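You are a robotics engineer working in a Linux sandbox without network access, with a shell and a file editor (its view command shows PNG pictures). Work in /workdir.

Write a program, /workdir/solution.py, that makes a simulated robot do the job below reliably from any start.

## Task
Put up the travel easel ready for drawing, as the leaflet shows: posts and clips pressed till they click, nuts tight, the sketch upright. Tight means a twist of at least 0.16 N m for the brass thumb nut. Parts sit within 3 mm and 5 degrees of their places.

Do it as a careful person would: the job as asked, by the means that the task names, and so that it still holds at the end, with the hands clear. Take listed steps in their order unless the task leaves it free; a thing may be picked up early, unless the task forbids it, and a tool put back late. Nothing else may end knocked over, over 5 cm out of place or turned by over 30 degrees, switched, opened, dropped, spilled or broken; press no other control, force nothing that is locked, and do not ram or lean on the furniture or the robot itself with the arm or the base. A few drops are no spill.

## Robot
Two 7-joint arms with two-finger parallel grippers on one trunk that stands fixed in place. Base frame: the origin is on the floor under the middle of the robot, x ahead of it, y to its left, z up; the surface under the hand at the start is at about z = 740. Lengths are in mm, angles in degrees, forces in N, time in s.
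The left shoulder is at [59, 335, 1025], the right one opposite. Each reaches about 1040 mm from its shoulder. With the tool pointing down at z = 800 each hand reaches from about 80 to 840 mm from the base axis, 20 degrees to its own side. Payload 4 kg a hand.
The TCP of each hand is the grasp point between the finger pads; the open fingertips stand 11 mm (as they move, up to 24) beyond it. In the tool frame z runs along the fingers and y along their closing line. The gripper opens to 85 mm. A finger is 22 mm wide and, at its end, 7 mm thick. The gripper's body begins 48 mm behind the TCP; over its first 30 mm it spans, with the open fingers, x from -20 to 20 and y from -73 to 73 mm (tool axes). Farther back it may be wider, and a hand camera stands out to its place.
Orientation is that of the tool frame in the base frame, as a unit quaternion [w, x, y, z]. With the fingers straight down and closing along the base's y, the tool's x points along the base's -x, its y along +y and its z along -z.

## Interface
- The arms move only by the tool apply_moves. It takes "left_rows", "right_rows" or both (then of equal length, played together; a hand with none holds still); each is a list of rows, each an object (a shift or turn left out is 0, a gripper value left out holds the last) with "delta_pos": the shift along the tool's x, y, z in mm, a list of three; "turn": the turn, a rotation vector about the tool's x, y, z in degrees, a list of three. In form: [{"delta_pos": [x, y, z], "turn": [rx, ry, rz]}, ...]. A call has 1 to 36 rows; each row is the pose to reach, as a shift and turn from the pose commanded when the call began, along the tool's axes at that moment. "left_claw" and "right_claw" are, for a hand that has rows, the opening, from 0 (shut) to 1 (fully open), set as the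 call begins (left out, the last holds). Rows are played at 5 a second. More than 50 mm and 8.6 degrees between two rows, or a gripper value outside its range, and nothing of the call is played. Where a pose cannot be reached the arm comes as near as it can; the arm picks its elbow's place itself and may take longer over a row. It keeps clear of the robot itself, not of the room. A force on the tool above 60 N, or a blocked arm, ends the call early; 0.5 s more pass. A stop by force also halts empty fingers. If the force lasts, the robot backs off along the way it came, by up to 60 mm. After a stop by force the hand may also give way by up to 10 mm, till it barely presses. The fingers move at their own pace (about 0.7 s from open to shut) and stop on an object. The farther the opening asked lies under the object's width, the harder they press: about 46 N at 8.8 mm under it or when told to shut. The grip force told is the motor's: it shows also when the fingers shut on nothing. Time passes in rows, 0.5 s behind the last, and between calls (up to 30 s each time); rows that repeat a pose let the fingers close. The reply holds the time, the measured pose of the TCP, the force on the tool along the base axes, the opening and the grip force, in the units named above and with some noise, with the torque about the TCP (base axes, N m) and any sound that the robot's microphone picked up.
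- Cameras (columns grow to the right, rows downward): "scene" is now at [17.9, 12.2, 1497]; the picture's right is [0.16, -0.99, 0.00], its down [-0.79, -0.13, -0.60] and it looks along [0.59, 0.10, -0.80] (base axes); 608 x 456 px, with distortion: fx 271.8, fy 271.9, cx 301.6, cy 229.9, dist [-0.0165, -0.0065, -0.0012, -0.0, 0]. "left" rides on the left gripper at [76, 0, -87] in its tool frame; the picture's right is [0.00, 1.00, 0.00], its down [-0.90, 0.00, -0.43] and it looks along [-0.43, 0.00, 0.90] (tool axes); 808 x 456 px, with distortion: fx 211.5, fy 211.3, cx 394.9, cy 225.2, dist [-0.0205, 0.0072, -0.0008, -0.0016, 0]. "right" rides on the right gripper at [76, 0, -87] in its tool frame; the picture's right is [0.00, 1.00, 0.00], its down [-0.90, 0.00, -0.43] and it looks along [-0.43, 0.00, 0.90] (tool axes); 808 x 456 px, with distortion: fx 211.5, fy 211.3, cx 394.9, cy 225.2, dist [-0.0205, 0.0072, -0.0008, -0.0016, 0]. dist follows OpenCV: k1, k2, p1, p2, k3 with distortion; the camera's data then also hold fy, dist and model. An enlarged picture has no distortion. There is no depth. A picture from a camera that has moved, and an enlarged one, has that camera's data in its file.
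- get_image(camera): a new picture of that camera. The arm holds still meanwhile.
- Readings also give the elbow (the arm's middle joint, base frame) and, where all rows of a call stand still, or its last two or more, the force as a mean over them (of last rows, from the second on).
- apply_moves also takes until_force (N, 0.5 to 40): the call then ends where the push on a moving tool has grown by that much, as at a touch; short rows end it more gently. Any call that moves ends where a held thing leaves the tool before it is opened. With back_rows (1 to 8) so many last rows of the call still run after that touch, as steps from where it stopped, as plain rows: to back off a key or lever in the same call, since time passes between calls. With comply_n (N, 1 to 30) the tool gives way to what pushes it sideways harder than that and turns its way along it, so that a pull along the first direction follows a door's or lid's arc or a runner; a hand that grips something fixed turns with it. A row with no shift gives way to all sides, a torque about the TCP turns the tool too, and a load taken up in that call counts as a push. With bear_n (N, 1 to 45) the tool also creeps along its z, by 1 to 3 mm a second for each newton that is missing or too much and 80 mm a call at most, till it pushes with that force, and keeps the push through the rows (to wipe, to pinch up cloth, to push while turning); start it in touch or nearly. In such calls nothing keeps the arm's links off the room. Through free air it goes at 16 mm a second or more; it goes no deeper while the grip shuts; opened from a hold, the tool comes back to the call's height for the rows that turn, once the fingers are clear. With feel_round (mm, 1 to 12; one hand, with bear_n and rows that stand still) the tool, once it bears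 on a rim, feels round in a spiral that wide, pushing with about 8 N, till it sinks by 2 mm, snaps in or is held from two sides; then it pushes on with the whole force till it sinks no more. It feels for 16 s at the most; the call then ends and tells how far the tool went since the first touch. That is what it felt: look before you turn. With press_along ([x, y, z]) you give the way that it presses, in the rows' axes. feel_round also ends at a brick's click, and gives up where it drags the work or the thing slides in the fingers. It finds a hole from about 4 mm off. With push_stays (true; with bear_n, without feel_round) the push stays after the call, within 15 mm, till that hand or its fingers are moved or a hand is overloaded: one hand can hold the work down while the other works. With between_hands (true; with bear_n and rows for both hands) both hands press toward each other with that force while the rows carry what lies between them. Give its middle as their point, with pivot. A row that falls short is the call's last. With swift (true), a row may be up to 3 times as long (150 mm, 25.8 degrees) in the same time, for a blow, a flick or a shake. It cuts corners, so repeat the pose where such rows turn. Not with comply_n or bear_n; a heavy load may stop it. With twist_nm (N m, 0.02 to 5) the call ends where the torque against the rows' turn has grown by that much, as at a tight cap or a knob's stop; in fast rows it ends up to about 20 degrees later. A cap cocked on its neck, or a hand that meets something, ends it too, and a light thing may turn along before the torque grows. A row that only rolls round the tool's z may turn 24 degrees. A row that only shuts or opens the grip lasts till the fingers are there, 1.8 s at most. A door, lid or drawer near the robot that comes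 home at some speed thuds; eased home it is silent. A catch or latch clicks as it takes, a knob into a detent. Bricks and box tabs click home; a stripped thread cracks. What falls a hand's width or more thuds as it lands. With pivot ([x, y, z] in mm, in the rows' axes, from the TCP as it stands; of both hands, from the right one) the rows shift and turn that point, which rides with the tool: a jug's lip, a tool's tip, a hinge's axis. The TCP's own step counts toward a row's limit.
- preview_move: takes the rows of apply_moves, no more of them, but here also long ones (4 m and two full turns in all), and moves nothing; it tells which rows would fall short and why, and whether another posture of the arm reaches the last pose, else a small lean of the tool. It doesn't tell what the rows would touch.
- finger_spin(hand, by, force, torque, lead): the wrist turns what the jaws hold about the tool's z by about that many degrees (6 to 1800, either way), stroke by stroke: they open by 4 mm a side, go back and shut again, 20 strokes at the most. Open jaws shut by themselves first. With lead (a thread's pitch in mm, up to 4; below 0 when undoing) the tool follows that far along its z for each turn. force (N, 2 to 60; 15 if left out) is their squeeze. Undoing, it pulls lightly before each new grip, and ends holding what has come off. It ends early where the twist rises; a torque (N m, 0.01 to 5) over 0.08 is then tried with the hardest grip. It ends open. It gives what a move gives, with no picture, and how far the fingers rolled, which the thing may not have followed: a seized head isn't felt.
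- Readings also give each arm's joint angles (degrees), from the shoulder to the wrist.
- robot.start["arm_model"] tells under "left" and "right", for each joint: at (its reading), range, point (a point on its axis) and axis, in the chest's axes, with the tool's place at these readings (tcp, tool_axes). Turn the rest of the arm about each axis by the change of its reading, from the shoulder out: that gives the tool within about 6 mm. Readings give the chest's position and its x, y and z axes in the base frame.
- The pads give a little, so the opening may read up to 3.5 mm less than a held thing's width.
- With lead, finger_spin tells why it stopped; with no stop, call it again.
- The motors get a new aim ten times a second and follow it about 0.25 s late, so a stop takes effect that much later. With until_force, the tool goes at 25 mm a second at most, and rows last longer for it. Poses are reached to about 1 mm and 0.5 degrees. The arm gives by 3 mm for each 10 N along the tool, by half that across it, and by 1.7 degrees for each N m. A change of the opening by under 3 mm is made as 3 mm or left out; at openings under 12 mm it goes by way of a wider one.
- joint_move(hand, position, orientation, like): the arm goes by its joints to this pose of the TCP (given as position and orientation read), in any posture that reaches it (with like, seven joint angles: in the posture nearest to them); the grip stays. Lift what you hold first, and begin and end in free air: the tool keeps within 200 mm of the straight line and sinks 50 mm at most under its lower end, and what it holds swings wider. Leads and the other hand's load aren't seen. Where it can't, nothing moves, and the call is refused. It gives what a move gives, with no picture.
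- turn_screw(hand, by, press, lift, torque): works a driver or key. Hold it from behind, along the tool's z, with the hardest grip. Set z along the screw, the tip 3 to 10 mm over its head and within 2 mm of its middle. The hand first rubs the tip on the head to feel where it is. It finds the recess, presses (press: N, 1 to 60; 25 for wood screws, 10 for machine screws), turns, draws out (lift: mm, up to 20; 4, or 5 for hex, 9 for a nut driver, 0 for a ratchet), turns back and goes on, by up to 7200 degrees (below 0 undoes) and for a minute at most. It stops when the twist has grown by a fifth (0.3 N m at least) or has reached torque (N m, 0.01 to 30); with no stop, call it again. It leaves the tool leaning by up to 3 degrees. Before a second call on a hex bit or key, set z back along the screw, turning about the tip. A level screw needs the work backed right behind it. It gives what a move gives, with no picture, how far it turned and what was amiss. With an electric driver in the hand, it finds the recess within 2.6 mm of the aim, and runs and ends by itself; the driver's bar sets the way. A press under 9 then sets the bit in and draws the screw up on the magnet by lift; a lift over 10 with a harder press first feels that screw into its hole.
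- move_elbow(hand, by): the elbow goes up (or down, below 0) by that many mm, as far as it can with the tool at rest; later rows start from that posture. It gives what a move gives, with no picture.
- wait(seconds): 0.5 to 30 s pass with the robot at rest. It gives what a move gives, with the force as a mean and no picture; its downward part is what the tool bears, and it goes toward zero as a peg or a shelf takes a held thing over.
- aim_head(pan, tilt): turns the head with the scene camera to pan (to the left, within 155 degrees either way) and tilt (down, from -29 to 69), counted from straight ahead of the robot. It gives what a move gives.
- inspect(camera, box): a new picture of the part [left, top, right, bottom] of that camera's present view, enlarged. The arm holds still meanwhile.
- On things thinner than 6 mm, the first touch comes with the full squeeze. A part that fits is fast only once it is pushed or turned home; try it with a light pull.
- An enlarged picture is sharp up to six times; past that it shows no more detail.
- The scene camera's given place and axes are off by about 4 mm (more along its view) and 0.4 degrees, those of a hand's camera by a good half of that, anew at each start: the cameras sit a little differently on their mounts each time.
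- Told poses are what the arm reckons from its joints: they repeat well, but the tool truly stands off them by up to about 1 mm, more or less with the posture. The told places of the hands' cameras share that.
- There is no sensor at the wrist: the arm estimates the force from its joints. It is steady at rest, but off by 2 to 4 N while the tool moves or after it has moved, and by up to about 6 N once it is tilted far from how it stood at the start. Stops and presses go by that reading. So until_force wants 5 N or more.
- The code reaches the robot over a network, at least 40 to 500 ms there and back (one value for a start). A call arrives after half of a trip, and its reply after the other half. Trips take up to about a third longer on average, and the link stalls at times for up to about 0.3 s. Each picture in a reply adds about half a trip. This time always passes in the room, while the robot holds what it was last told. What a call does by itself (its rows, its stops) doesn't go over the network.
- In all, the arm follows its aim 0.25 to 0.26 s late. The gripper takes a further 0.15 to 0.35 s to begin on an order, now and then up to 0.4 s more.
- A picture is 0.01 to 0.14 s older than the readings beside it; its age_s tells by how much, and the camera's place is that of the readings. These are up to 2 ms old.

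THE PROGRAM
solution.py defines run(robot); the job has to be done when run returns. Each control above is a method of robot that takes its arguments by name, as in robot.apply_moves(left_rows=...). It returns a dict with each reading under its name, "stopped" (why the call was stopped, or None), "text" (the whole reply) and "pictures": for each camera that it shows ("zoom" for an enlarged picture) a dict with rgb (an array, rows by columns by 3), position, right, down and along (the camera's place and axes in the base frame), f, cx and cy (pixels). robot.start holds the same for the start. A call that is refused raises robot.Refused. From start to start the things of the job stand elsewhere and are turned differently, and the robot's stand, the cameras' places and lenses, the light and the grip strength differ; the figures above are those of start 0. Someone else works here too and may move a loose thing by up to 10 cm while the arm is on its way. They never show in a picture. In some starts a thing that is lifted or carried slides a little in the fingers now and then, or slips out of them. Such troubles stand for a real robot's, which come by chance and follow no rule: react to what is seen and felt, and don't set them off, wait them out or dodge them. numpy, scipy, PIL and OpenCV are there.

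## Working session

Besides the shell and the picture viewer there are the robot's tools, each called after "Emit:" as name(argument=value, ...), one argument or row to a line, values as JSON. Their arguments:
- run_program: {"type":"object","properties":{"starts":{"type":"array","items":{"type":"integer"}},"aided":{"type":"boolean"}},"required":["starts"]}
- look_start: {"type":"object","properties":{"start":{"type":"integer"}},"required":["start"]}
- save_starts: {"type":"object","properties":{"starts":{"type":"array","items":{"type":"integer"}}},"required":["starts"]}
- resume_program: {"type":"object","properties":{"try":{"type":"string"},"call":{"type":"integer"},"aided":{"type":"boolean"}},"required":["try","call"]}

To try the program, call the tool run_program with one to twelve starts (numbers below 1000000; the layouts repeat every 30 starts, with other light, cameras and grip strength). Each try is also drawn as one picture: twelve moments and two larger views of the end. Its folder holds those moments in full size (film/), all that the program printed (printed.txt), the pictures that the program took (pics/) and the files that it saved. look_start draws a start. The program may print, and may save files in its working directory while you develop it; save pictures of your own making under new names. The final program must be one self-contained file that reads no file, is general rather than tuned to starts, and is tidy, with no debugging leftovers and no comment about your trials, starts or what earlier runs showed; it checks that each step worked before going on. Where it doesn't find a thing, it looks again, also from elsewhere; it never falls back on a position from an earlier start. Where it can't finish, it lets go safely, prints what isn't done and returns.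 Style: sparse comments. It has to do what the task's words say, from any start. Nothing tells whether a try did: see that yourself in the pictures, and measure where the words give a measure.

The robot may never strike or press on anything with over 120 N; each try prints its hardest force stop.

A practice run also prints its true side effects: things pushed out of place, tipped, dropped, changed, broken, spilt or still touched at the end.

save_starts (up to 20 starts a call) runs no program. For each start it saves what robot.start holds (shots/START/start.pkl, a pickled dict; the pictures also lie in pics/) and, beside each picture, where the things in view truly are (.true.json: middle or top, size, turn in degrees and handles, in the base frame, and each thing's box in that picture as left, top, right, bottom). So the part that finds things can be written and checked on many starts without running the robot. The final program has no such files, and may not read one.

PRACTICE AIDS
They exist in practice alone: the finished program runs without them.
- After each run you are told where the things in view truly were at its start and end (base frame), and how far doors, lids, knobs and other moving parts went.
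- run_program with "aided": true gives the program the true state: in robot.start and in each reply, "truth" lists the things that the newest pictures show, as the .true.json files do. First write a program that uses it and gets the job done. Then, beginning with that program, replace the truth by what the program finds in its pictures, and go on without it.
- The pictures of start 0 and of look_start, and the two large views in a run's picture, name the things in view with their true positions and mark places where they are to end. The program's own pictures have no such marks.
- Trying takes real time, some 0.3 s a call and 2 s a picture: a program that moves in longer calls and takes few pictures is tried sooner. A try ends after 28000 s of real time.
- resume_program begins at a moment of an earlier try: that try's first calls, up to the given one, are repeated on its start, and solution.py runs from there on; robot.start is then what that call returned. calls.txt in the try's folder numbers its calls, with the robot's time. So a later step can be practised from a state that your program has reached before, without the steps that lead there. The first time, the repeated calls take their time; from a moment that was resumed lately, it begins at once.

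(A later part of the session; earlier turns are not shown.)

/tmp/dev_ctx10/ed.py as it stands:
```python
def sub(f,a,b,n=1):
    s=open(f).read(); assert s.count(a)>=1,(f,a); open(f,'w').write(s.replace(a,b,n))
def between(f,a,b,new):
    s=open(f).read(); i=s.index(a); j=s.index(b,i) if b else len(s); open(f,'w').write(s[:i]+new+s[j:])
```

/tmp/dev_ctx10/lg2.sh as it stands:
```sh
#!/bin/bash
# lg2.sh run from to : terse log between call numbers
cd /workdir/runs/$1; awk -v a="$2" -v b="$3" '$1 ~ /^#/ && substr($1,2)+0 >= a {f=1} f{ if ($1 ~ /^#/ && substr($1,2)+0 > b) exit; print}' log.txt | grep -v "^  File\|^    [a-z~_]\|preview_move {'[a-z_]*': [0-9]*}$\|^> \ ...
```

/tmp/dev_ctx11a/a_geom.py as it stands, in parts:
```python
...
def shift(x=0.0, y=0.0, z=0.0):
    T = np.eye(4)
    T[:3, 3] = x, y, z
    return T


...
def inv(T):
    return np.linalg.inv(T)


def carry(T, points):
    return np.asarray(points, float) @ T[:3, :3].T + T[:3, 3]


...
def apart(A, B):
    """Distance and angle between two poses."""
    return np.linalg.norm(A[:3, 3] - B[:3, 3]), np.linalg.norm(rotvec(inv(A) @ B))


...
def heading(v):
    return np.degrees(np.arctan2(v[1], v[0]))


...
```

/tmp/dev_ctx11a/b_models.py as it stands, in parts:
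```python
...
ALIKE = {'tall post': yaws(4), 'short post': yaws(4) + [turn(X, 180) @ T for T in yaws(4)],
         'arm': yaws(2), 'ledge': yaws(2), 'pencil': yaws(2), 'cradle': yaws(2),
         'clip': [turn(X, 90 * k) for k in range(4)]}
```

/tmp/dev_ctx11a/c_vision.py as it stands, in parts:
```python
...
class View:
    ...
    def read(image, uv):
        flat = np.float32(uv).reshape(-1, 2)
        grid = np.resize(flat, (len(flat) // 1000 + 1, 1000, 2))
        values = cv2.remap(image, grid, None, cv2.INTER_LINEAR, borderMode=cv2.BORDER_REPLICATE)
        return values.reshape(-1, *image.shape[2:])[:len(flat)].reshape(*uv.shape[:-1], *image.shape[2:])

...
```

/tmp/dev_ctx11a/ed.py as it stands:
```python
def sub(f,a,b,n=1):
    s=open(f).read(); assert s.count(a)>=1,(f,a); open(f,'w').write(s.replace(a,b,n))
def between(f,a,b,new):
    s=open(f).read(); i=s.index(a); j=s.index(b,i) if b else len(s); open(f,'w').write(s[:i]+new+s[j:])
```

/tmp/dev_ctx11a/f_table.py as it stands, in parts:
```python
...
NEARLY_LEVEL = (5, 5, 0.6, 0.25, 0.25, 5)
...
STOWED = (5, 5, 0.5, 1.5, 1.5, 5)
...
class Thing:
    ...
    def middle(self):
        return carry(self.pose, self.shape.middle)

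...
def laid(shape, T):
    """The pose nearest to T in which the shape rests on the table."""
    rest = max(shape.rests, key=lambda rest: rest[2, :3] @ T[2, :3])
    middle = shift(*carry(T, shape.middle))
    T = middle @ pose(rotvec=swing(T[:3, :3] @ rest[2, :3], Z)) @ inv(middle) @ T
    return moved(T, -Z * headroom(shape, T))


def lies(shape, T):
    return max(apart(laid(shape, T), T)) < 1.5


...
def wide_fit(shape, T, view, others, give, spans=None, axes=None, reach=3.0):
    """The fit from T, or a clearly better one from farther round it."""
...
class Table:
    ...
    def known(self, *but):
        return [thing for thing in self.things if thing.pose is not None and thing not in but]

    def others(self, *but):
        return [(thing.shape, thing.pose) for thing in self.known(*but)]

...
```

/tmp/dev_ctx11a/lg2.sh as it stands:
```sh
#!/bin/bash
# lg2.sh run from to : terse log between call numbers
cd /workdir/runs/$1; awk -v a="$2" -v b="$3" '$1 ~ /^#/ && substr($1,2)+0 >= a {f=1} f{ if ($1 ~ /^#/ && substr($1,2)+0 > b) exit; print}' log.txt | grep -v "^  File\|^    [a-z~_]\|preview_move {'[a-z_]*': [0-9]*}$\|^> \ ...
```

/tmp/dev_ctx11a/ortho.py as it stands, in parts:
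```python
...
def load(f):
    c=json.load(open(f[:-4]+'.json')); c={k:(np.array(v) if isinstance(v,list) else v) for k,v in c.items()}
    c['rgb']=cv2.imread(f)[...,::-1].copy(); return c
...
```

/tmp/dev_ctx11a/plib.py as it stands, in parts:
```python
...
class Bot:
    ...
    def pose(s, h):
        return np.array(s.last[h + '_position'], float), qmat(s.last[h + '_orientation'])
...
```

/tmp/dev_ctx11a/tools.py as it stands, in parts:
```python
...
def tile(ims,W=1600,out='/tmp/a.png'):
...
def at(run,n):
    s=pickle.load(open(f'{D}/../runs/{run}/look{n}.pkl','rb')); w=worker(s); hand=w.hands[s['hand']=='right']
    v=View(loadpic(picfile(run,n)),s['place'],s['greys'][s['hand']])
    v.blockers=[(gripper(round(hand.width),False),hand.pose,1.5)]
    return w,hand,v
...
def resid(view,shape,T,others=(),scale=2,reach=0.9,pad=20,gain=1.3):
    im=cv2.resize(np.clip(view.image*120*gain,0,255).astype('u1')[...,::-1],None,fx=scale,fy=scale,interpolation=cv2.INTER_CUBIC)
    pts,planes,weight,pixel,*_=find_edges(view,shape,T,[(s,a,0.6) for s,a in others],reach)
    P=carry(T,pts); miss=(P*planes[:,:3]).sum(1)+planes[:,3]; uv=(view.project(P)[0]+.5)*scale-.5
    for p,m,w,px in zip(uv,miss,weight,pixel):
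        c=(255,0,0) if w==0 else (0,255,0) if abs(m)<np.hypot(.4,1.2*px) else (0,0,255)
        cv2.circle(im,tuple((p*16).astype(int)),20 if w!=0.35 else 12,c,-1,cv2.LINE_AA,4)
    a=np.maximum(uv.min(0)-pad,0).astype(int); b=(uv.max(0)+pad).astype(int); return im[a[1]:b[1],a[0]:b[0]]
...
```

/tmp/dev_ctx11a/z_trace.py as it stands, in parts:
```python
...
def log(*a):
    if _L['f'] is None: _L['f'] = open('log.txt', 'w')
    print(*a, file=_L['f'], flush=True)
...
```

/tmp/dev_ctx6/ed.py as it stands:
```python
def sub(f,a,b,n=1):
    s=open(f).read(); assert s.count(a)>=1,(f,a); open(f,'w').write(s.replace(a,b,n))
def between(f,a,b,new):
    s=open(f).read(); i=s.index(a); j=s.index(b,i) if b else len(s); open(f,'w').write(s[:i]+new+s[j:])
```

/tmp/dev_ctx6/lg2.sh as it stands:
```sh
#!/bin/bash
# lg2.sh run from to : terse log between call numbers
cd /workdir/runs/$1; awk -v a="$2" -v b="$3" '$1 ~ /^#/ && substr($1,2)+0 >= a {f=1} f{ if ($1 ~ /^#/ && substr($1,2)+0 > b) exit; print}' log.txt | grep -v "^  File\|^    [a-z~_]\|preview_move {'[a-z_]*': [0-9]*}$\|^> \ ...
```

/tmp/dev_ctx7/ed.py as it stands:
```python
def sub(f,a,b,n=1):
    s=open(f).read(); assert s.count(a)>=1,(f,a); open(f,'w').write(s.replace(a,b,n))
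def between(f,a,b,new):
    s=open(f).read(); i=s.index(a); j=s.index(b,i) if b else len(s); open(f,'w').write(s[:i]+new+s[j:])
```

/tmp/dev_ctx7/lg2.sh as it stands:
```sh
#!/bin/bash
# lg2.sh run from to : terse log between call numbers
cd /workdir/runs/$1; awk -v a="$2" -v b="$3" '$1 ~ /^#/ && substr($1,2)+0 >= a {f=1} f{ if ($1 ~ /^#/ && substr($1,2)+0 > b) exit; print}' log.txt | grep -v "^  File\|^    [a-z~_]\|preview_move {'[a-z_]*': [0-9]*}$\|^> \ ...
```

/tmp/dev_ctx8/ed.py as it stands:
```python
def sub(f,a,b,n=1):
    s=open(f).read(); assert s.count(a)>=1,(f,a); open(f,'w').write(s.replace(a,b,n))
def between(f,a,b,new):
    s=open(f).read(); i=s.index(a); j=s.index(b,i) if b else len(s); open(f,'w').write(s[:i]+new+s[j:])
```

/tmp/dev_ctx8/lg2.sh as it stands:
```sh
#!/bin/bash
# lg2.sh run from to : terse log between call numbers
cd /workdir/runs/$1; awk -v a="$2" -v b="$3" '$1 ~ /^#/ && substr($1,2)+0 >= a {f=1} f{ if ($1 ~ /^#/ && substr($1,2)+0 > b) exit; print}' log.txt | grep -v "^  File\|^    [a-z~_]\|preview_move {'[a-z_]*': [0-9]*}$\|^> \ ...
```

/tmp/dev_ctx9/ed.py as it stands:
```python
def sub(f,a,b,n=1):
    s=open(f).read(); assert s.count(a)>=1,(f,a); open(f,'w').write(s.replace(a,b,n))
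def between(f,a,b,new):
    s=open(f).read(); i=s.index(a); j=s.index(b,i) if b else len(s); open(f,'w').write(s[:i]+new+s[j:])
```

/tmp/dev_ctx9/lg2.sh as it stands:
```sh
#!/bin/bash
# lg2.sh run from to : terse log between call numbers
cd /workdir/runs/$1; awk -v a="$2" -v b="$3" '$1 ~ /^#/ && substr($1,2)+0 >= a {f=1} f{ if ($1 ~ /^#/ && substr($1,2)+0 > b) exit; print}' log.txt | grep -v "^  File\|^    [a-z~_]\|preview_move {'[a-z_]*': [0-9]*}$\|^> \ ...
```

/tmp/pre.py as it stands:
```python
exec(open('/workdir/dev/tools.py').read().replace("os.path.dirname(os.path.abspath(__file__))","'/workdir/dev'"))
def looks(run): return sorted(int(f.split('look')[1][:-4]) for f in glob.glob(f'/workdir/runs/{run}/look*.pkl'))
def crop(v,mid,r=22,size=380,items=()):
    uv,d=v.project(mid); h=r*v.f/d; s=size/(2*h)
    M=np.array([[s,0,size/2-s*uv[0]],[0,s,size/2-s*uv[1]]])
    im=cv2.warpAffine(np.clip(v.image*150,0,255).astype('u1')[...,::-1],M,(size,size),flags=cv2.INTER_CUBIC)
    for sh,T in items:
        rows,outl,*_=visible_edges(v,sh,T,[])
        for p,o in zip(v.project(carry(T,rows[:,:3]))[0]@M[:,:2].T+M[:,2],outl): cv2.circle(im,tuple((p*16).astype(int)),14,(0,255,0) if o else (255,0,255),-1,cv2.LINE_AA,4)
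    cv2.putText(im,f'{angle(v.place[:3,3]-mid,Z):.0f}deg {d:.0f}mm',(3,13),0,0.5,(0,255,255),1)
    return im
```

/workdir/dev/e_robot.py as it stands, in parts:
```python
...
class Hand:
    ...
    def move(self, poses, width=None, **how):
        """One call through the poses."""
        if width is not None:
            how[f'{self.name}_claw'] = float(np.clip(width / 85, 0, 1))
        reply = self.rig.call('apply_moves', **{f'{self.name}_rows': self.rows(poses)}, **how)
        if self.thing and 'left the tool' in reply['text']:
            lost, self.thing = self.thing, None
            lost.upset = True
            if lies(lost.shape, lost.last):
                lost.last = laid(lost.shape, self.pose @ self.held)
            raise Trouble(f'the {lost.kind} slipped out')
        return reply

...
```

```bash
cd /workdir/dev; sed -n 193,203p ../runs/030_start157/log.txt | cut -c1-200; sed -n 278,291p ../runs/030_start157/log.txt | sed "s/apply_moves //; s/'//g" | cut -c1-260; echo; sed -n 474,520p ../runs/030_start159/log.txt | sed "s/apply_moves //; s/'//g; s/ j\[[-0-9,]*\]//" | grep -v preview | cut -c1-230; ls ../runs/030_start159/v02[789]* ../runs/030_start157/v01[0-6]*
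```

```text
   plan short post at [680.  25. 750.] up [100   0   0] cost 3.6 1.5s [(0, 1, 'L', 45, 1.1, 2.4)]
> take left short post   
> send_home right
   #128 preview_move {'right_rows': 20}
   #129 apply_moves {'right_rows': 21, 'right_claw': 1.0} t321 p[399.5,-570.3,1030.4] F[1.8,1.2,-1.0] w85.1 g0.0 j[-51,17,-20,90,6,74,21]
   #130 preview_move {'left_rows': 19}
   #131 apply_moves {'left_rows': 20, 'left_claw': 1.0} t326 p[679.6,92.1,815.5] F[0.7,2.3,0.5] w85.1 g0.1 j[-10,65,-27,65,-26,54,104]
! take: the short post is not where it was
     fits 0.11/0.23 0.19/0.03 0.22/0.12 0.19/0.28 0.17/0.29 0.18/0.02 0.13/0.17 0.18/0.15 0.21/0.03 0.23/0.08 0.17/0.02 0.21/0.05 0.16/0.22 0.29/0.19
! attempt: the short post is not where it was
> attempt the left short post 
   plan short post at [704.   7. 750.] up [   0 -100    0] cost inf 1.1s []
   plan short post at [704.   7. 750.] up [   0 -100    0] cost inf 4.0s []
> drag short post
   #181 preview_move {right_rows: 27}
   #182 {right_rows: 21, right_claw: 0.0} t474 p[649.5,-13.7,885.3] F[0.8,0.4,0.1] w0.0 g38.1 j[-10,67,-64,64,30,58,16]
   #183 {right_rows: 8, right_claw: 0.0} t477 p[703.9,-39.7,846.4] F[1.2,1.4,0.1] w0.0 g38.0 j[-7,75,-69,50,40,67,58]
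   #184 {right_rows: 4} t479 p[704.2,-7.7,793.0] F[2.2,1.3,0.0] w0.0 g37.2 j[-4,79,-67,50,41,62,58]
   #185 {right_rows: 8, until_force: 6} t481 p[704.9,-5.0,786.8] F[0.7,0.0,1.0] w0.0 g37.7 j[-3,80,-66,48,41,62,58] STOP stopped in row 6 (right hand): the force on the tool changed by as much as was asked; the commanded pose now lies on the rows line, as far 
     feel left 8.5
   #186 {right_rows: 6, bear_n: 7.0, press_along: [-0.5, 0.0, 0.87]} t483 p[705.2,-5.3,786.7] F[0.3,0.1,5.6] w0.0 g37.2 j[-4,80,-66,49,41,62,58]
   #187 {right_rows: 18, until_force: 11} t487 p[678.4,-70.7,781.4] F[1.3,1.3,-1.3] w0.0 g37.7 j[-13,77,-66,62,41,57,58]
   #188 {right_rows: 6} t489 p[677.6,-105.3,842.5] F[1.9,1.0,-0.5] w0.0 g37.8 j[-17,73,-69,62,39,63,59]
! attempt: the short post could not be gripped where it lay
> attempt the right short post 

=== step 7 the ledge call 276 real 1228
> put the ledge
> attempt the ledge 
   plan ledge at [612. 235. 753.] up [  0   0 100] cost 0.9 0.2s [(0, 1, L, 0, 0.4, 0.6)]
> take left ledge   
> send_home right
   #278 {right_rows: 15, right_claw: 1.0} t827 p[401.4,-570.0,1031.8] F[-0.8,-1.8,0.5] w85.0 g0.0
   #280 {left_rows: 16, left_claw: 1.0} t832 p[647.0,235.6,834.6] F[-0.5,-1.1,0.3] w85.0 g0.0
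   #282 {left_rows: 5, left_claw: 0.61} t836 p[646.5,235.6,796.5] F[-0.4,0.3,0.4] w52.3 g0.1
   #283 {left_rows: 13, until_force: 9} t840 p[646.9,235.9,764.6] F[-0.9,0.5,1.9] w52.3 g0.2
     feel left 0.2
   #284 {left_rows: 1, left_claw: 0.0} t842 p[647.0,235.7,764.9] F[0.3,0.4,1.8] w42.1 g45.8
   #285 {left_rows: 5} t844 p[646.9,236.3,799.5] F[-0.7,0.2,-2.6] w42.1 g45.7
     fits 0.95/0.99 0.73/1.00 0.73/1.00 0.53/1.00 0.36/0.78 0.73/1.00 0.52/1.00
     took True [-36.7  -0.8  24.8] r[179.9  -0.5   0.2]
> insert left the ledge
   #287 {left_rows: 19} t850 p[470.2,-57.9,870.1] F[-0.5,-0.3,-2.6] w42.1 g46.0
> aim left the ledge
> measure_load left 
     fits 0.93/0.91
     held [-36.4  -1.   24.6] r[179.9  -0.3  -0.1]
> measure_easel   
     fits 0.95/0.96
     easel [559.5  -3.5 740.3] r[  0.   -0.1 -79.3]
   #289 {left_rows: 2} t852 p[475.5,-56.5,861.3] F[0.7,-0.6,-1.9] w42.1 g45.9
   #290 {left_rows: 18, until_force: 8} t857 p[488.2,-54.1,831.7] F[-3.4,0.5,1.1] w42.1 g45.8
     feel left 2.4
> let_go left
   #291 {left_rows: 1, left_claw: 0.61} t859 p[488.1,-54.2,831.7] F[-2.0,-0.7,-1.6] w52.3 g0.4
   #292 {left_rows: 6} t861 p[459.6,-59.3,893.7] F[1.0,-0.6,-2.6] w52.3 g0.1 | heard: thud, thud
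> check the ledge left
> measure_easel  
     fits 0.77/0.93 0.77/0.93 0.77/0.92 0.73/0.94 0.75/0.95 0.37/0.90
     easel [559.7  -3.2 740.4] r[ -0.   -0.1 -79.4]
     fits 0.77/0.93 0.77/0.93 0.77/0.92 0.73/0.94 0.75/0.95 0.37/0.90 0.22/0.62 0.22/0.62 0.16/0.68 0.15/0.65 0.16/0.68 0.16/0.65 0.25/0.61
     check the ledge off inf [-0.2 -0.6  0.7  0.1  0.1  0.2] 0.25 0.61
! attempt: it is not in its place
> attempt the ledge 
> check the ledge
   #295 {left_rows: 9, left_claw: 1.0} t868 p[459.3,-64.7,1024.8] F[-1.1,0.0,1.0] w85.0 g0.0
> measure_easel  
     fits 0.87/0.96 0.86/0.96 0.49/0.90 0.43/0.94 0.87/0.96 0.49/0.91
     easel [559.2  -3.8 740. ] r[ -0.1  -0.1 -79.3]
../runs/030_start157/v0105_easel.jpg
../runs/030_start157/v0113_easel.jpg
../runs/030_start157/v0116_pre.jpg
../runs/030_start157/v0123_pre.jpg
../runs/030_start157/v0132_fail_take.jpg
../runs/030_start157/v0145_pre.jpg
../runs/030_start157/v0146_pre.jpg
../runs/030_start157/v0149_pre.jpg
../runs/030_start157/v0157_pre.jpg
../runs/030_start157/v0165_pre.jpg
../runs/030_start159/v0270_easel.jpg
../runs/030_start159/v0276_easel.jpg
../runs/030_start159/v0281_pre.jpg
../runs/030_start159/v0288_easel.jpg
../runs/030_start159/v0293_easel.jpg
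../runs/030_start159/v0296_easel.jpg
```

```bash
cd /workdir/runs/030_start159; python - <<'E'
import cv2,numpy as np
ims=[cv2.resize(cv2.imread(f),(800,451)) for f in ('v0276_easel.jpg','v0288_easel.jpg','v0293_easel.jpg','v0296_easel.jpg')]
cv2.imwrite('/tmp/a.png',np.vstack([np.hstack(ims[:2]),np.hstack(ims[2:])]))
E
```

```text
(no output)
```

View /tmp/a.png

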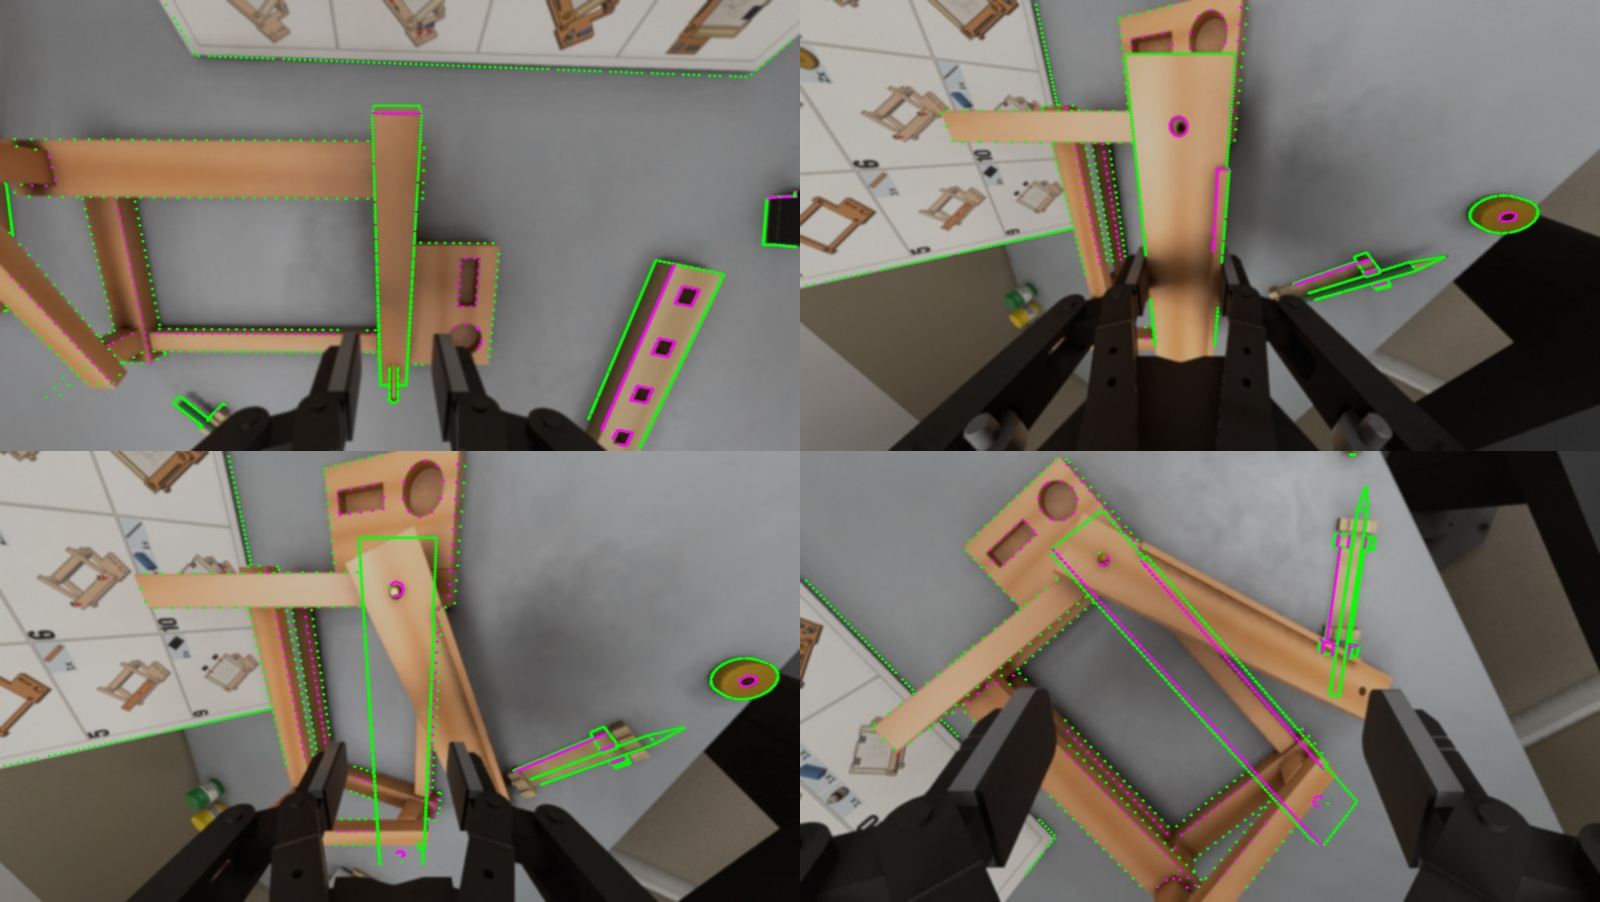

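```bash
cd /workdir/dev; ./lg2.sh 030_start159 235 276 200 j; cd ../runs/030_start159; ls v02[3-7]*
```

```text
#237 {R18, claw: 1.0} p[475.0,-481.6,836.4] F[1.7,-0.3,-0.2] w84.6 g0.0 j[-33,35,-19,104,15,44,-14]
fits 0.91/0.86 0.94/0.88
took False 
plan arm at [ 477. -482.  762.] up [  0   0 100] cost 0.3 0.3s [(0, 1, R, 0, 0.0, 0.3)]
> take right arm   
#240 {R3, claw: 1.0} p[479.3,-483.2,836.7] F[0.8,-0.4,0.2] w84.6 g0.1 j[-33,35,-19,103,15,44,-13]
#242 {R5, claw: 0.35} p[479.7,-483.7,798.0] F[1.0,-0.5,-0.6] w29.6 g0.0 j[-31,39,-16,105,17,38,-15]
#243 {R12, until_force: 9} p[480.5,-483.3,767.1] F[-0.2,0.2,0.1] w29.6 g0.1 j[-30,43,-15,106,18,34,-16]
feel left 0.6
#244 {R1, claw: 0.0} p[480.4,-483.2,767.0] F[-0.6,0.3,0.5] w19.9 g46.7 j[-30,43,-15,106,18,34,-16]
#245 {R5} p[480.5,-483.0,801.9] F[2.7,0.1,-0.9] w19.9 g46.5 j[-31,39,-16,104,16,39,-14]
fits 0.94/0.88 0.95/0.87
took True [-0.1  0.1 27. ] r[ 126.9 -127.3    0.1]
#247 {R21} p[502.8,-113.2,889.2] F[0.2,-0.9,-0.4] w19.9 g47.6 j[-2,35,-47,106,48,44,42]
#248 {R13} p[514.5,106.1,870.9] F[-0.6,-1.7,-0.8] w19.9 g46.6 j[24,52,-51,86,71,59,93]
> aim right the left arm
fits 0.92/0.90
held [-0.4 -0.2 27.1] r[ 127.1 -127.4    0.2]
fits 0.89/0.97 0.91/0.97 0.64/0.96 0.80/0.95 0.88/0.97 0.69/0.97
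easel [558.2  -2.5 739.9] r[ -0.    0.  -78.9]
#250 {R2} p[518.5,106.4,860.8] F[-0.7,-1.7,-0.7] w19.9 g46.8 j[25,53,-50,85,72,58,93]
#251 {R12, until_force: 8} p[520.4,107.4,857.0] F[-1.1,-0.9,-0.1] w19.9 g46.8 j[25,53,-49,85,72,58,92] STOP  7 (right hand): touch; the commanded pose now lies on the rows line, as far along as the to
feel left 12.0
#252 {R6, bear_n: 8.79, press_along: [0.0, 0.01, 1.0], feel_round: 4} p[519.9,107.1,845.2] F[1.0,-1.1,2.0] w19.9 g46.9 j[26,54,-48,86,73,56,91] STOP  6 (right hand): it sank and bears again, or is hel
#253 {R6, bear_n: 1.29, press_along: [0.0, 0.0, 1.0]} p[520.0,107.2,845.6] F[1.1,-1.2,0.6] w19.9 g46.8 j[26,54,-48,86,73,56,91]
#254 {R1, claw: 0.35} p[520.0,107.2,845.7] F[0.8,-1.0,1.2] w30.4 g0.3 j[26,54,-48,86,73,56,91]
#255 {R6} p[490.8,101.7,908.3] F[0.5,-0.8,-1.5] w30.4 g0.1 j[25,47,-52,87,67,61,94]
fits 0.89/0.95 0.89/0.95 0.60/0.93 0.56/0.90 0.90/0.95 0.48/0.86
easel [558.9  -2.4 739.4] r[  0.    0.1 -79. ]
fits 0.89/0.95 0.89/0.95 0.60/0.93 0.56/0.90 0.90/0.95 0.48/0.86 0.57/0.86
check the left arm off 0.6 [ 0.1  0.4  0.4  0.3 -0.  -0.1] 0.57 0.86
=== step 6 the right arm call 256 real 1187
> attempt the right arm 
plan arm at [ 529. -251.  762.] up [  0   0 100] cost 0.3 0.3s [(0, 1, R, 15, 0.2, 0.1)]
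> take right arm   
> send_home right
#258 {R21, claw: 1.0} p[467.9,-427.5,1002.7] F[0.4,1.8,0.7] w85.0 g0.0 j[-46,18,-39,98,10,62,41]
#259 {R8, claw: 1.0} p[400.4,-570.4,1030.4] F[1.2,0.3,0.6] w85.0 g0.1 j[-55,18,-27,90,8,74,18]
#260 joint_move {hand: right, position: [400.0, -570.0, 1030.0], orientation: [-0.0, 1.0, -0.08, -0.0], like: [-35, 20, 0, 88, 0, 72, 26]} p[399.7,-569.8,1030.3] F[1.3,-1.9,0.6] w85.0 g0.0 j[-36,16,-1
#262 {R13, claw: 1.0} p[550.7,-251.0,835.3] F[1.4,0.3,0.2] w85.0 g0.0 j[4,48,-8,75,3,72,-11]
#264 {R5, claw: 0.35} p[538.8,-250.5,798.4] F[-0.3,-1.0,1.4] w30.4 g0.0 j[4,50,-7,79,4,66,-12]
#265 {R13, until_force: 9} p[530.4,-249.2,767.0] F[1.0,-1.7,0.4] w30.4 g0.1 j[4,52,-7,82,3,61,-11]
feel left -0.4
#266 {R1, claw: 0.0} p[530.4,-249.1,767.2] F[1.1,-1.2,-0.2] w19.9 g46.5 j[4,52,-7,82,4,61,-11]
#267 {R5} p[530.9,-249.2,802.1] F[0.4,-0.7,-2.5] w19.9 g46.5 j[4,49,-7,81,3,65,-11]
fits 1.00/0.86 0.92/0.79
took True [ 2.1  0.1 27.6] r[-119.1 -119.7   15.8]
#269 {R10} p[564.6,-118.7,871.4] F[0.2,-2.0,1.1] w19.9 g46.7 j[19,36,-8,92,10,43,-20]
> aim right the right arm
fits 0.98/0.82
held [ 1.8 -0.2 27.9] r[-119.2 -119.5   15.8]
fits 0.82/0.92 0.82/0.92 0.56/0.90 0.78/0.91 0.82/0.92 0.82/0.92
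easel [558.7  -2.5 739.8] r[ -0.   -0.  -79.1]
#271 {R2} p[567.4,-118.6,863.9] F[-1.0,-0.5,1.2] w19.9 g47.0 j[19,37,-7,92,10,42,-20]
#272 {R13, until_force: 8} p[574.3,-116.7,851.2] F[-3.1,-0.5,4.2] w19.9 g47.0 j[19,39,-7,91,10,42,-20]
feel left 2.3
#273 {R1, claw: 0.35} p[574.3,-116.8,851.3] F[-0.4,0.1,1.1] w30.4 g0.1 j[19,39,-7,91,10,42,-20]
#274 {R6} p[563.3,-118.3,917.1] F[1.2,0.3,-1.3] w30.4 g0.0 j[19,32,-8,88,9,50,-19]
#275 {R2} p[562.5,-119.4,920.4] F[1.4,-0.6,-0.8] w30.4 g0.2 j[19,32,-8,88,9,51,-19]
fits 0.85/0.92 0.85/0.92 0.84/0.92 0.86/0.93 0.86/0.92 0.36/0.82
easel [558.5  -2.9 739.6] r[ -0.1  -0.1 -79.1]
fits 0.85/0.92 0.85/0.92 0.84/0.92 0.86/0.93 0.86/0.92 0.36/0.82 0.96/0.85
check the right arm off 0.3 [-0.2 -0.3 -0.4 -0.2  0.1 -0. ] 0.96 0.85
=== step 7 the ledge call 276 real 1228
> attempt the ledge 
plan ledge at [612. 235. 753.] up [  0   0 100] cost 0.9 0.2s [(0, 1, L, 0, 0.4, 0.6)]
> take left ledge   
> send_home right
v0230_easel.jpg
v0235_easel.jpg
v0238_take.jpg
v0241_pre.jpg
v0249_easel.jpg
v0256_easel.jpg
v0263_pre.jpg
v0270_easel.jpg
v0276_easel.jpg
```

```bash
cd /workdir/runs/030_start159; python - <<'E'
import cv2,numpy as np
ims=[cv2.resize(cv2.imread(f),(800,451)) for f in ('v0235_easel.jpg','v0249_easel.jpg','v0256_easel.jpg','v0270_easel.jpg')]
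cv2.imwrite('/tmp/a.png',np.vstack([np.hstack(ims[:2]),np.hstack(ims[2:])]))
E
cd /workdir/dev; grep -h "check the \(left\|right\) arm off" ../runs/02[4-9]_*/log.txt ../runs/030_*/log.txt | awk '{print $(NF-1)}' | sort | uniq -c | head -20 | tr '\n' ' '; echo; ./lg2.sh 030_start159 225 236 200
```

```text
      1 0.39       1 0.57       1 0.9       1 0.95       9 0.96       8 0.97      13 0.98      20 0.99      29 1.0 
#225 {R1, claw: 0.0} p[435.7,175.0,765.6] F[2.3,-1.0,1.0] w33.9 g46.7
#226 {R5} p[435.7,174.8,800.7] F[0.2,-0.9,-1.9] w33.9 g46.9
fits 0.99/0.95
took True [-84.1   0.1  25.6] r[  -0.1 -180.    -0.2]
#228 {R21} p[535.5,54.4,932.1] F[4.0,0.7,-0.2] w33.9 g46.7
#229 {R20} p[641.1,-73.6,904.9] F[0.5,-1.6,0.1] w33.9 g46.9
> aim right the rail
fits 0.89/0.95 0.91/0.94 0.85/0.95 0.74/0.95 0.91/0.95 0.87/0.95
held [-84.1   0.1  25.8] r[  0.2 179.7   0.2]
fits 0.85/0.97 0.85/0.97 0.50/0.93 0.85/0.97 0.84/0.97 0.50/0.91
easel [558.3  -3.3 740. ] r[ -0.    0.  -78.8]
#231 {R2} p[641.1,-71.9,897.3] F[1.2,-2.2,-0.4] w33.9 g46.8
#232 {R28, until_force: 8} p[641.7,-72.1,817.6] F[1.5,0.0,2.5] w33.9 g46.4
feel left 1.4
#233 {R1, claw: 0.52} p[640.8,-73.2,816.0] F[1.1,0.0,-1.2] w44.1 g0.2
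#234 {R6} p[641.4,-72.6,886.1] F[1.1,-0.3,-0.8] w44.1 g0.0
fits 0.88/0.97 0.88/0.97 0.70/0.95 0.46/0.92 0.88/0.97 0.48/0.87
easel [558.3  -3.3 740.1] r[ -0.1   0.  -78.8]
fits 0.88/0.97 0.88/0.97 0.70/0.95 0.46/0.92 0.88/0.97 0.48/0.87 0.66/0.99
check the rail off 0.7 [ 0.9  0.1  0.  -0.   0.2 -0. ] 0.66 0.99
=== step 5 the left arm call 235 real 1122
> attempt the left arm 
plan arm at [ 477. -482.  762.] up [  0   0 100] cost 0.2 0.4s [(0, 1, R, 0, 0.0, 0.2)]
plan arm at [ 529. -251.  762.] up [  0   0 100] cost 0.2 0.4s [(0, 1, R, 0, 0.0, 0.2)]
> take right arm   
```

View /tmp/a.png

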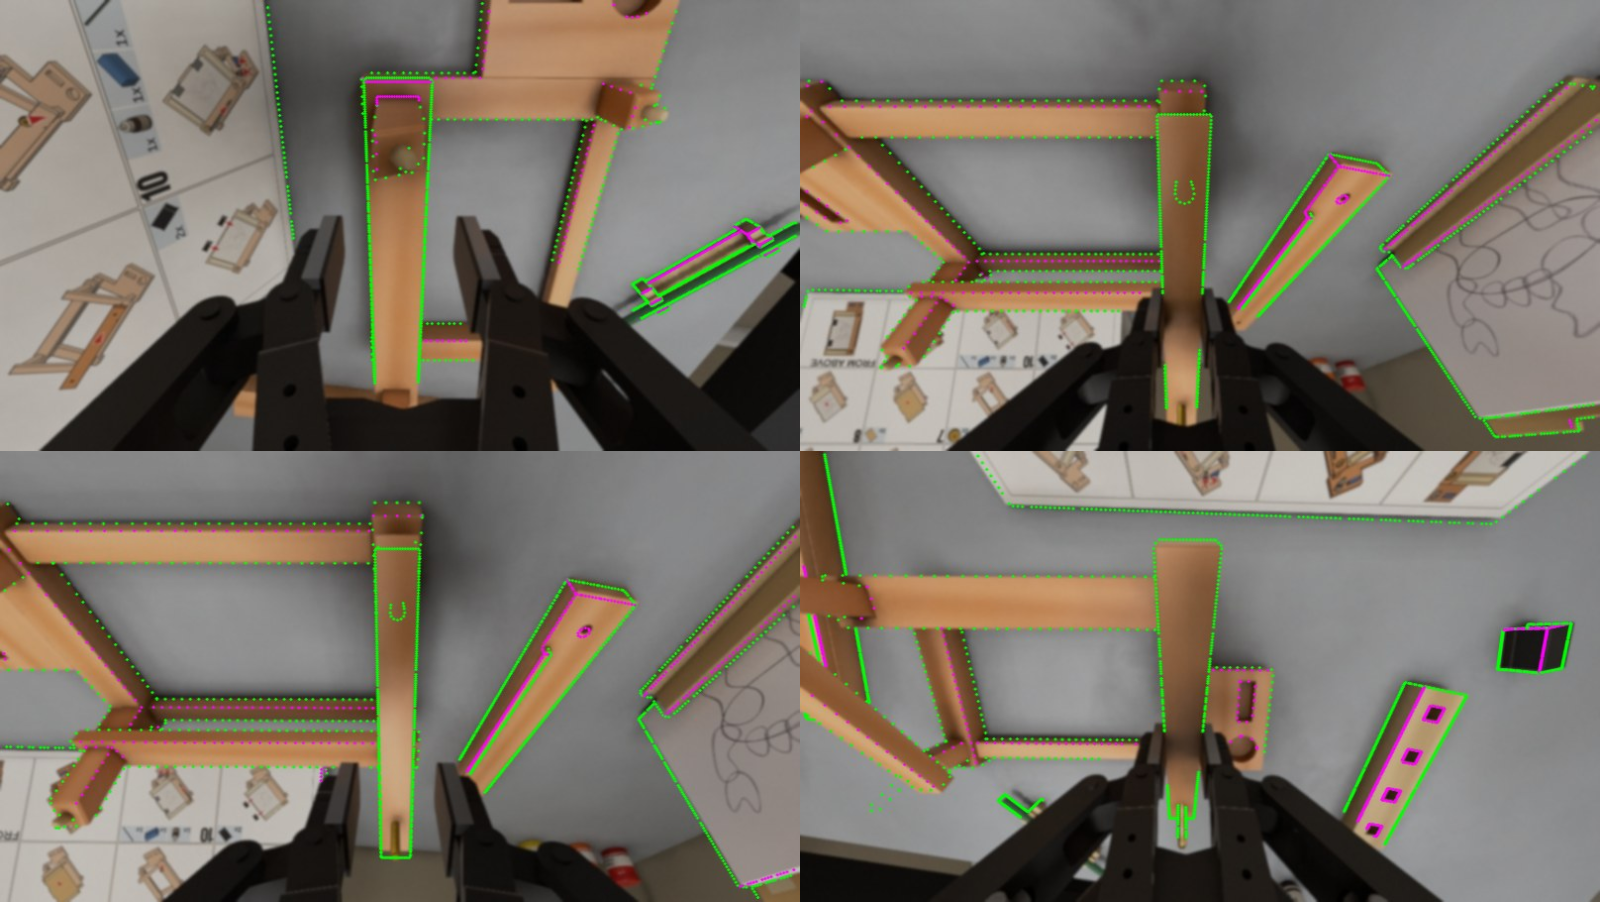

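```bash
cd /workdir/dev; cat > /tmp/x.py <<'E'
exec(open('/tmp/pre.py').read())
run='030_start159'; ims=[]
for n in (238,241):
    w,h,v=at(run,n); t=[t for t in w.table.known() if t.kind=='arm' and t.middle[1]<-400][0]
    m=shift(*t.shape.middle)
    for al in ALIKE['arm']:
        f=wide_fit(t.shape,laid(t.shape,t.pose@m@al@inv(m)),v,w.table.others(t),NEARLY_LEVEL,(21,21,0,0,0,10))
        print(n,round(heading(f.pose[:3,1])),f.support,f.tint,f.evidence)
        ims.append(resid(v,t.shape,f.pose,scale=1,pad=60))
tile(ims)
E
python /tmp/x.py
```

```text
238 -20 0.9093695127450876 0.862398624420166 405.59999999999997
238 160 0.9356506518045962 0.8768568634986877 370.2
241 160 0.9380083654067475 0.8797081708908081 367.8
241 -20 0.9525844357715114 0.8721782565116882 408.0
```

View /tmp/a.png

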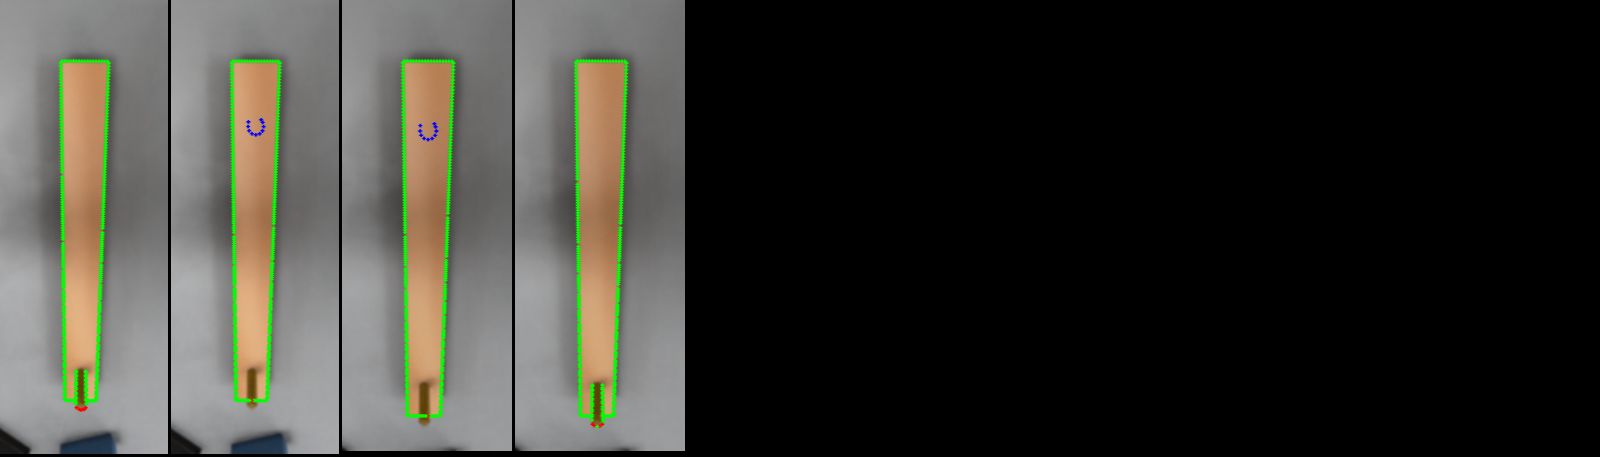

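```bash
cd /workdir/dev; cat > alike.py <<'E'
"""margins of the look-alike choice in all take views"""
exec(open('/tmp/pre.py').read())
import re
def takes(run):
    L=open(f'/workdir/runs/{run}/log.txt').read().splitlines(); lk=set(looks(run)); out=[]; kind=None; last=0
    for l in L:
        m=re.match(r'\s+#(\d+) ',l)
        if m:
            n=int(m.group(1))
            if kind and last+1 in lk and n>last+1: out.append((last+1,kind)); kind=None
            last=n
        if l.startswith('> take'): kind=' '.join(l.split()[3:])
        elif l.startswith(('! take','     took')):
            if kind and last+1 in lk: out.append((last+1,kind))
            kind=None
    return out
if __name__=='__main__':
  R=[]
  for run in sys.argv[1:]:
    for n,kind in takes(run):
        if kind not in ALIKE: continue
        w,h,v=at(run,n); c=[t for t in w.table.known() if t.kind==kind]
        if not c: continue
        t=min(c,key=lambda t:np.linalg.norm(t.middle-carry(h.pose,(0,0,80))))
        if t.upset: continue
        m=shift(*t.shape.middle); ly=lies(t.shape,t.pose); F=[]
        for al in ALIKE[kind]:
            T=t.pose@m@al@inv(m)
            F.append(wide_fit(t.shape,laid(t.shape,T) if ly else T,v,w.table.others(t,t.carrier),NEARLY_LEVEL if ly else STOWED,(21,21,0,0,0,10)))
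        if not any(f.good for f in F): continue
        R.append((run,n,kind,[(f.support,f.tint,f.evidence,apart(f.pose,t.pose)[1]) for f in F]))
  pickle.dump(R,open(f'/tmp/alike_{sys.argv[1]}.pkl','wb'))
E
cd ../runs; (python ../dev/alike.py 029_* 028_* 025_* &  python ../dev/alike.py 030_* 024_*; wait) 2>&1 | tail -5
cat > /tmp/x.py <<'E'
import pickle,glob,numpy as np
R=sum((pickle.load(open(f,'rb')) for f in glob.glob('/tmp/alike_*.pkl')),[])
for kind in sorted({r[2] for r in R}):
    A=[];B=[];C=[]
    for run,n,k,F in R:
        if k!=kind: continue
        F=np.array(F); alt=F[F[:,3]>30]; me=F[0]
        if not len(alt): continue
        A.append((me[0]*me[1]-(alt[:,0]*alt[:,1]).max(),run,n)); B.append((1-(alt[:,2]).max()/me[2],run,n)); C.append((1-(alt[:,2]*alt[:,1]).max()/me[2]/me[1],run,n))
    print(kind,len(A))
    for nm,v in (('score',A),('evid',B),('evid*tint',C)):
        v.sort(); print('  ',nm,' '.join(f'{x[0]:.2f}({x[1][2:3]}/{x[1][9:]}:{x[2]})' for x in v[:5]),'| med %.2f'%v[len(v)//2][0])
E
python /tmp/x.py
```

```text
arm 69
   score -0.35(0/163:188) -0.35(4/13:185) -0.33(9/151:133) -0.32(5/85:217) -0.30(9/155:152) | med 0.11
   evid -0.18(0/163:188) -0.18(4/13:185) -0.15(9/151:133) -0.15(0/159:256) -0.13(5/85:194) | med 0.11
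   evid*tint -0.54(4/13:185) -0.54(0/163:188) -0.52(9/151:133) -0.44(5/85:217) -0.43(9/155:152) | med 0.17
clip 101
   score -0.47(4/48:431) -0.40(4/20:456) -0.35(4/16:391) -0.27(4/20:409) -0.20(4/48:428) | med 0.21
   evid -3.06(4/20:409) -2.47(4/48:431) -0.98(4/20:456) -0.98(4/48:428) -0.88(4/16:391) | med 0.23
   evid*tint -4.05(4/20:409) -3.54(4/48:431) -1.34(4/16:391) -1.06(4/20:456) -1.01(4/48:428) | med 0.21
ledge 41
   score -0.39(8/120:176) -0.33(9/150:165) -0.28(0/158:192) -0.23(5/57:170) -0.13(9/154:184) | med -0.01
   evid -0.78(0/161:201) -0.60(0/168:168) -0.23(8/122:218) -0.19(5/23:197) -0.19(5/26:254) | med 0.00
   evid*tint -0.78(0/161:201) -0.63(0/168:168) -0.20(8/122:218) -0.18(5/26:254) -0.18(5/23:197) | med 0.01
pencil 26
   score -0.23(5/23:599) -0.14(0/165:459) -0.13(9/150:497) -0.12(0/164:415) -0.08(9/151:418) | med 0.12
   evid -0.29(0/165:459) -0.23(5/23:599) -0.21(9/150:497) -0.10(0/164:415) 0.08(4/13:534) | med 0.32
   evid*tint -0.45(0/165:459) -0.34(9/150:497) -0.29(5/23:599) -0.23(0/164:415) 0.14(4/13:534) | med 0.28
short post 89
   score 0.10(9/155:93) 0.11(4/20:142) 0.12(8/125:172) 0.13(0/161:114) 0.13(0/160:131) | med 0.27
   evid 0.16(0/161:114) 0.17(4/20:142) 0.18(0/168:95) 0.20(0/164:102) 0.20(8/121:108) | med 0.30
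   evid*tint 0.20(4/20:142) 0.21(0/168:95) 0.22(0/161:114) 0.23(0/164:102) 0.24(9/155:93) | med 0.37
tall post 61
   score -0.31(8/115:44) -0.25(5/23:39) -0.14(4/13:40) -0.07(8/120:41) -0.05(4/16:34) | med 0.36
   evid -0.60(8/115:44) -0.01(0/161:37) 0.00(0/159:36) 0.01(9/150:37) 0.01(5/85:76) | med 0.28
   evid*tint -0.91(8/115:44) -0.02(9/150:37) -0.01(5/23:39) 0.01(0/161:37) 0.01(8/120:41) | med 0.37
```

```bash
cd /workdir/dev; python - <<'E'
from ed import *
between('alike.py','def takes','if __name__','''def takes(run):
    L=open(f'/workdir/runs/{run}/log.txt').read().splitlines(); lk=looks(run); out=[]; kind=None
    for l in L:
        m=re.match(r'\\s+#(\\d+) ',l)
        if m and kind:
            nxt=[k for k in lk if k>int(m.group(1))]
            if nxt: out.append((nxt[0],kind))
            kind=None
        if l.startswith('> take'): kind=' '.join(l.split()[3:])
    return out
''')
E
cd ../runs; (python ../dev/alike.py 029_* 028_* 025_* &  python ../dev/alike.py 030_* 024_*; wait) 2>&1 | tail -5; python /tmp/x.py
```

```text
arm 95
   score -0.35(0/163:188) -0.35(4/13:185) -0.33(9/151:133) -0.32(5/85:217) -0.30(9/155:152) | med 0.11
   evid -0.18(0/163:188) -0.18(4/13:185) -0.15(9/151:133) -0.13(5/85:194) -0.13(8/115:161) | med 0.12
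   evid*tint -0.54(4/13:185) -0.54(0/163:188) -0.52(9/151:133) -0.44(5/85:217) -0.43(9/155:152) | med 0.16
clip 124
   score -0.47(4/48:431) -0.40(4/20:456) 0.03(4/13:441) 0.12(0/160:390) 0.12(0/167:380) | med 0.36
   evid -2.47(4/48:431) -0.98(4/20:456) -0.02(9/151:327) -0.01(4/48:408) 0.05(8/121:330) | med 0.46
   evid*tint -3.54(4/48:431) -1.06(4/20:456) -0.00(8/121:330) 0.02(4/48:408) 0.02(9/151:327) | med 0.49
ledge 44
   score -0.10(5/26:254) 0.06(9/145:369) 0.09(9/156:240) 0.10(8/124:207) 0.12(5/26:258) | med 0.18
   evid -0.19(5/26:254) 0.10(0/165:239) 0.14(9/156:240) 0.17(4/17:191) 0.21(5/26:258) | med 0.27
   evid*tint -0.18(5/26:254) 0.09(0/165:239) 0.14(9/156:240) 0.16(4/17:191) 0.20(5/26:258) | med 0.27
pencil 43
   score -0.23(5/23:599) -0.14(0/165:459) -0.13(9/150:497) 0.02(8/125:554) 0.07(8/122:470) | med 0.20
   evid -0.29(0/165:459) -0.23(5/23:599) -0.21(9/150:497) -0.04(4/14:715) 0.13(4/21:467) | med 0.19
   evid*tint -0.45(0/165:459) -0.34(9/150:497) -0.29(5/23:599) 0.06(4/14:715) 0.15(8/125:554) | med 0.24
short post 125
   score 0.02(9/154:96) 0.07(8/124:96) 0.13(0/168:101) 0.13(0/160:131) 0.14(9/152:82) | med 0.27
   evid 0.06(9/154:96) 0.15(8/124:96) 0.19(0/157:116) 0.20(8/121:108) 0.20(0/168:101) | med 0.29
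   evid*tint 0.10(9/154:96) 0.19(8/124:96) 0.24(0/168:101) 0.24(9/152:82) 0.26(0/157:116) | med 0.36
tall post 84
   score 0.19(0/158:38) 0.20(4/14:64) 0.21(5/22:93) 0.22(9/151:52) 0.25(9/152:64) | med 0.35
   evid 0.17(4/17:38) 0.17(8/120:44) 0.20(0/158:38) 0.20(0/160:40) 0.20(5/22:93) | med 0.31
   evid*tint 0.26(0/158:38) 0.28(4/17:38) 0.28(5/22:93) 0.28(8/120:44) 0.30(0/160:40) | med 0.37
```

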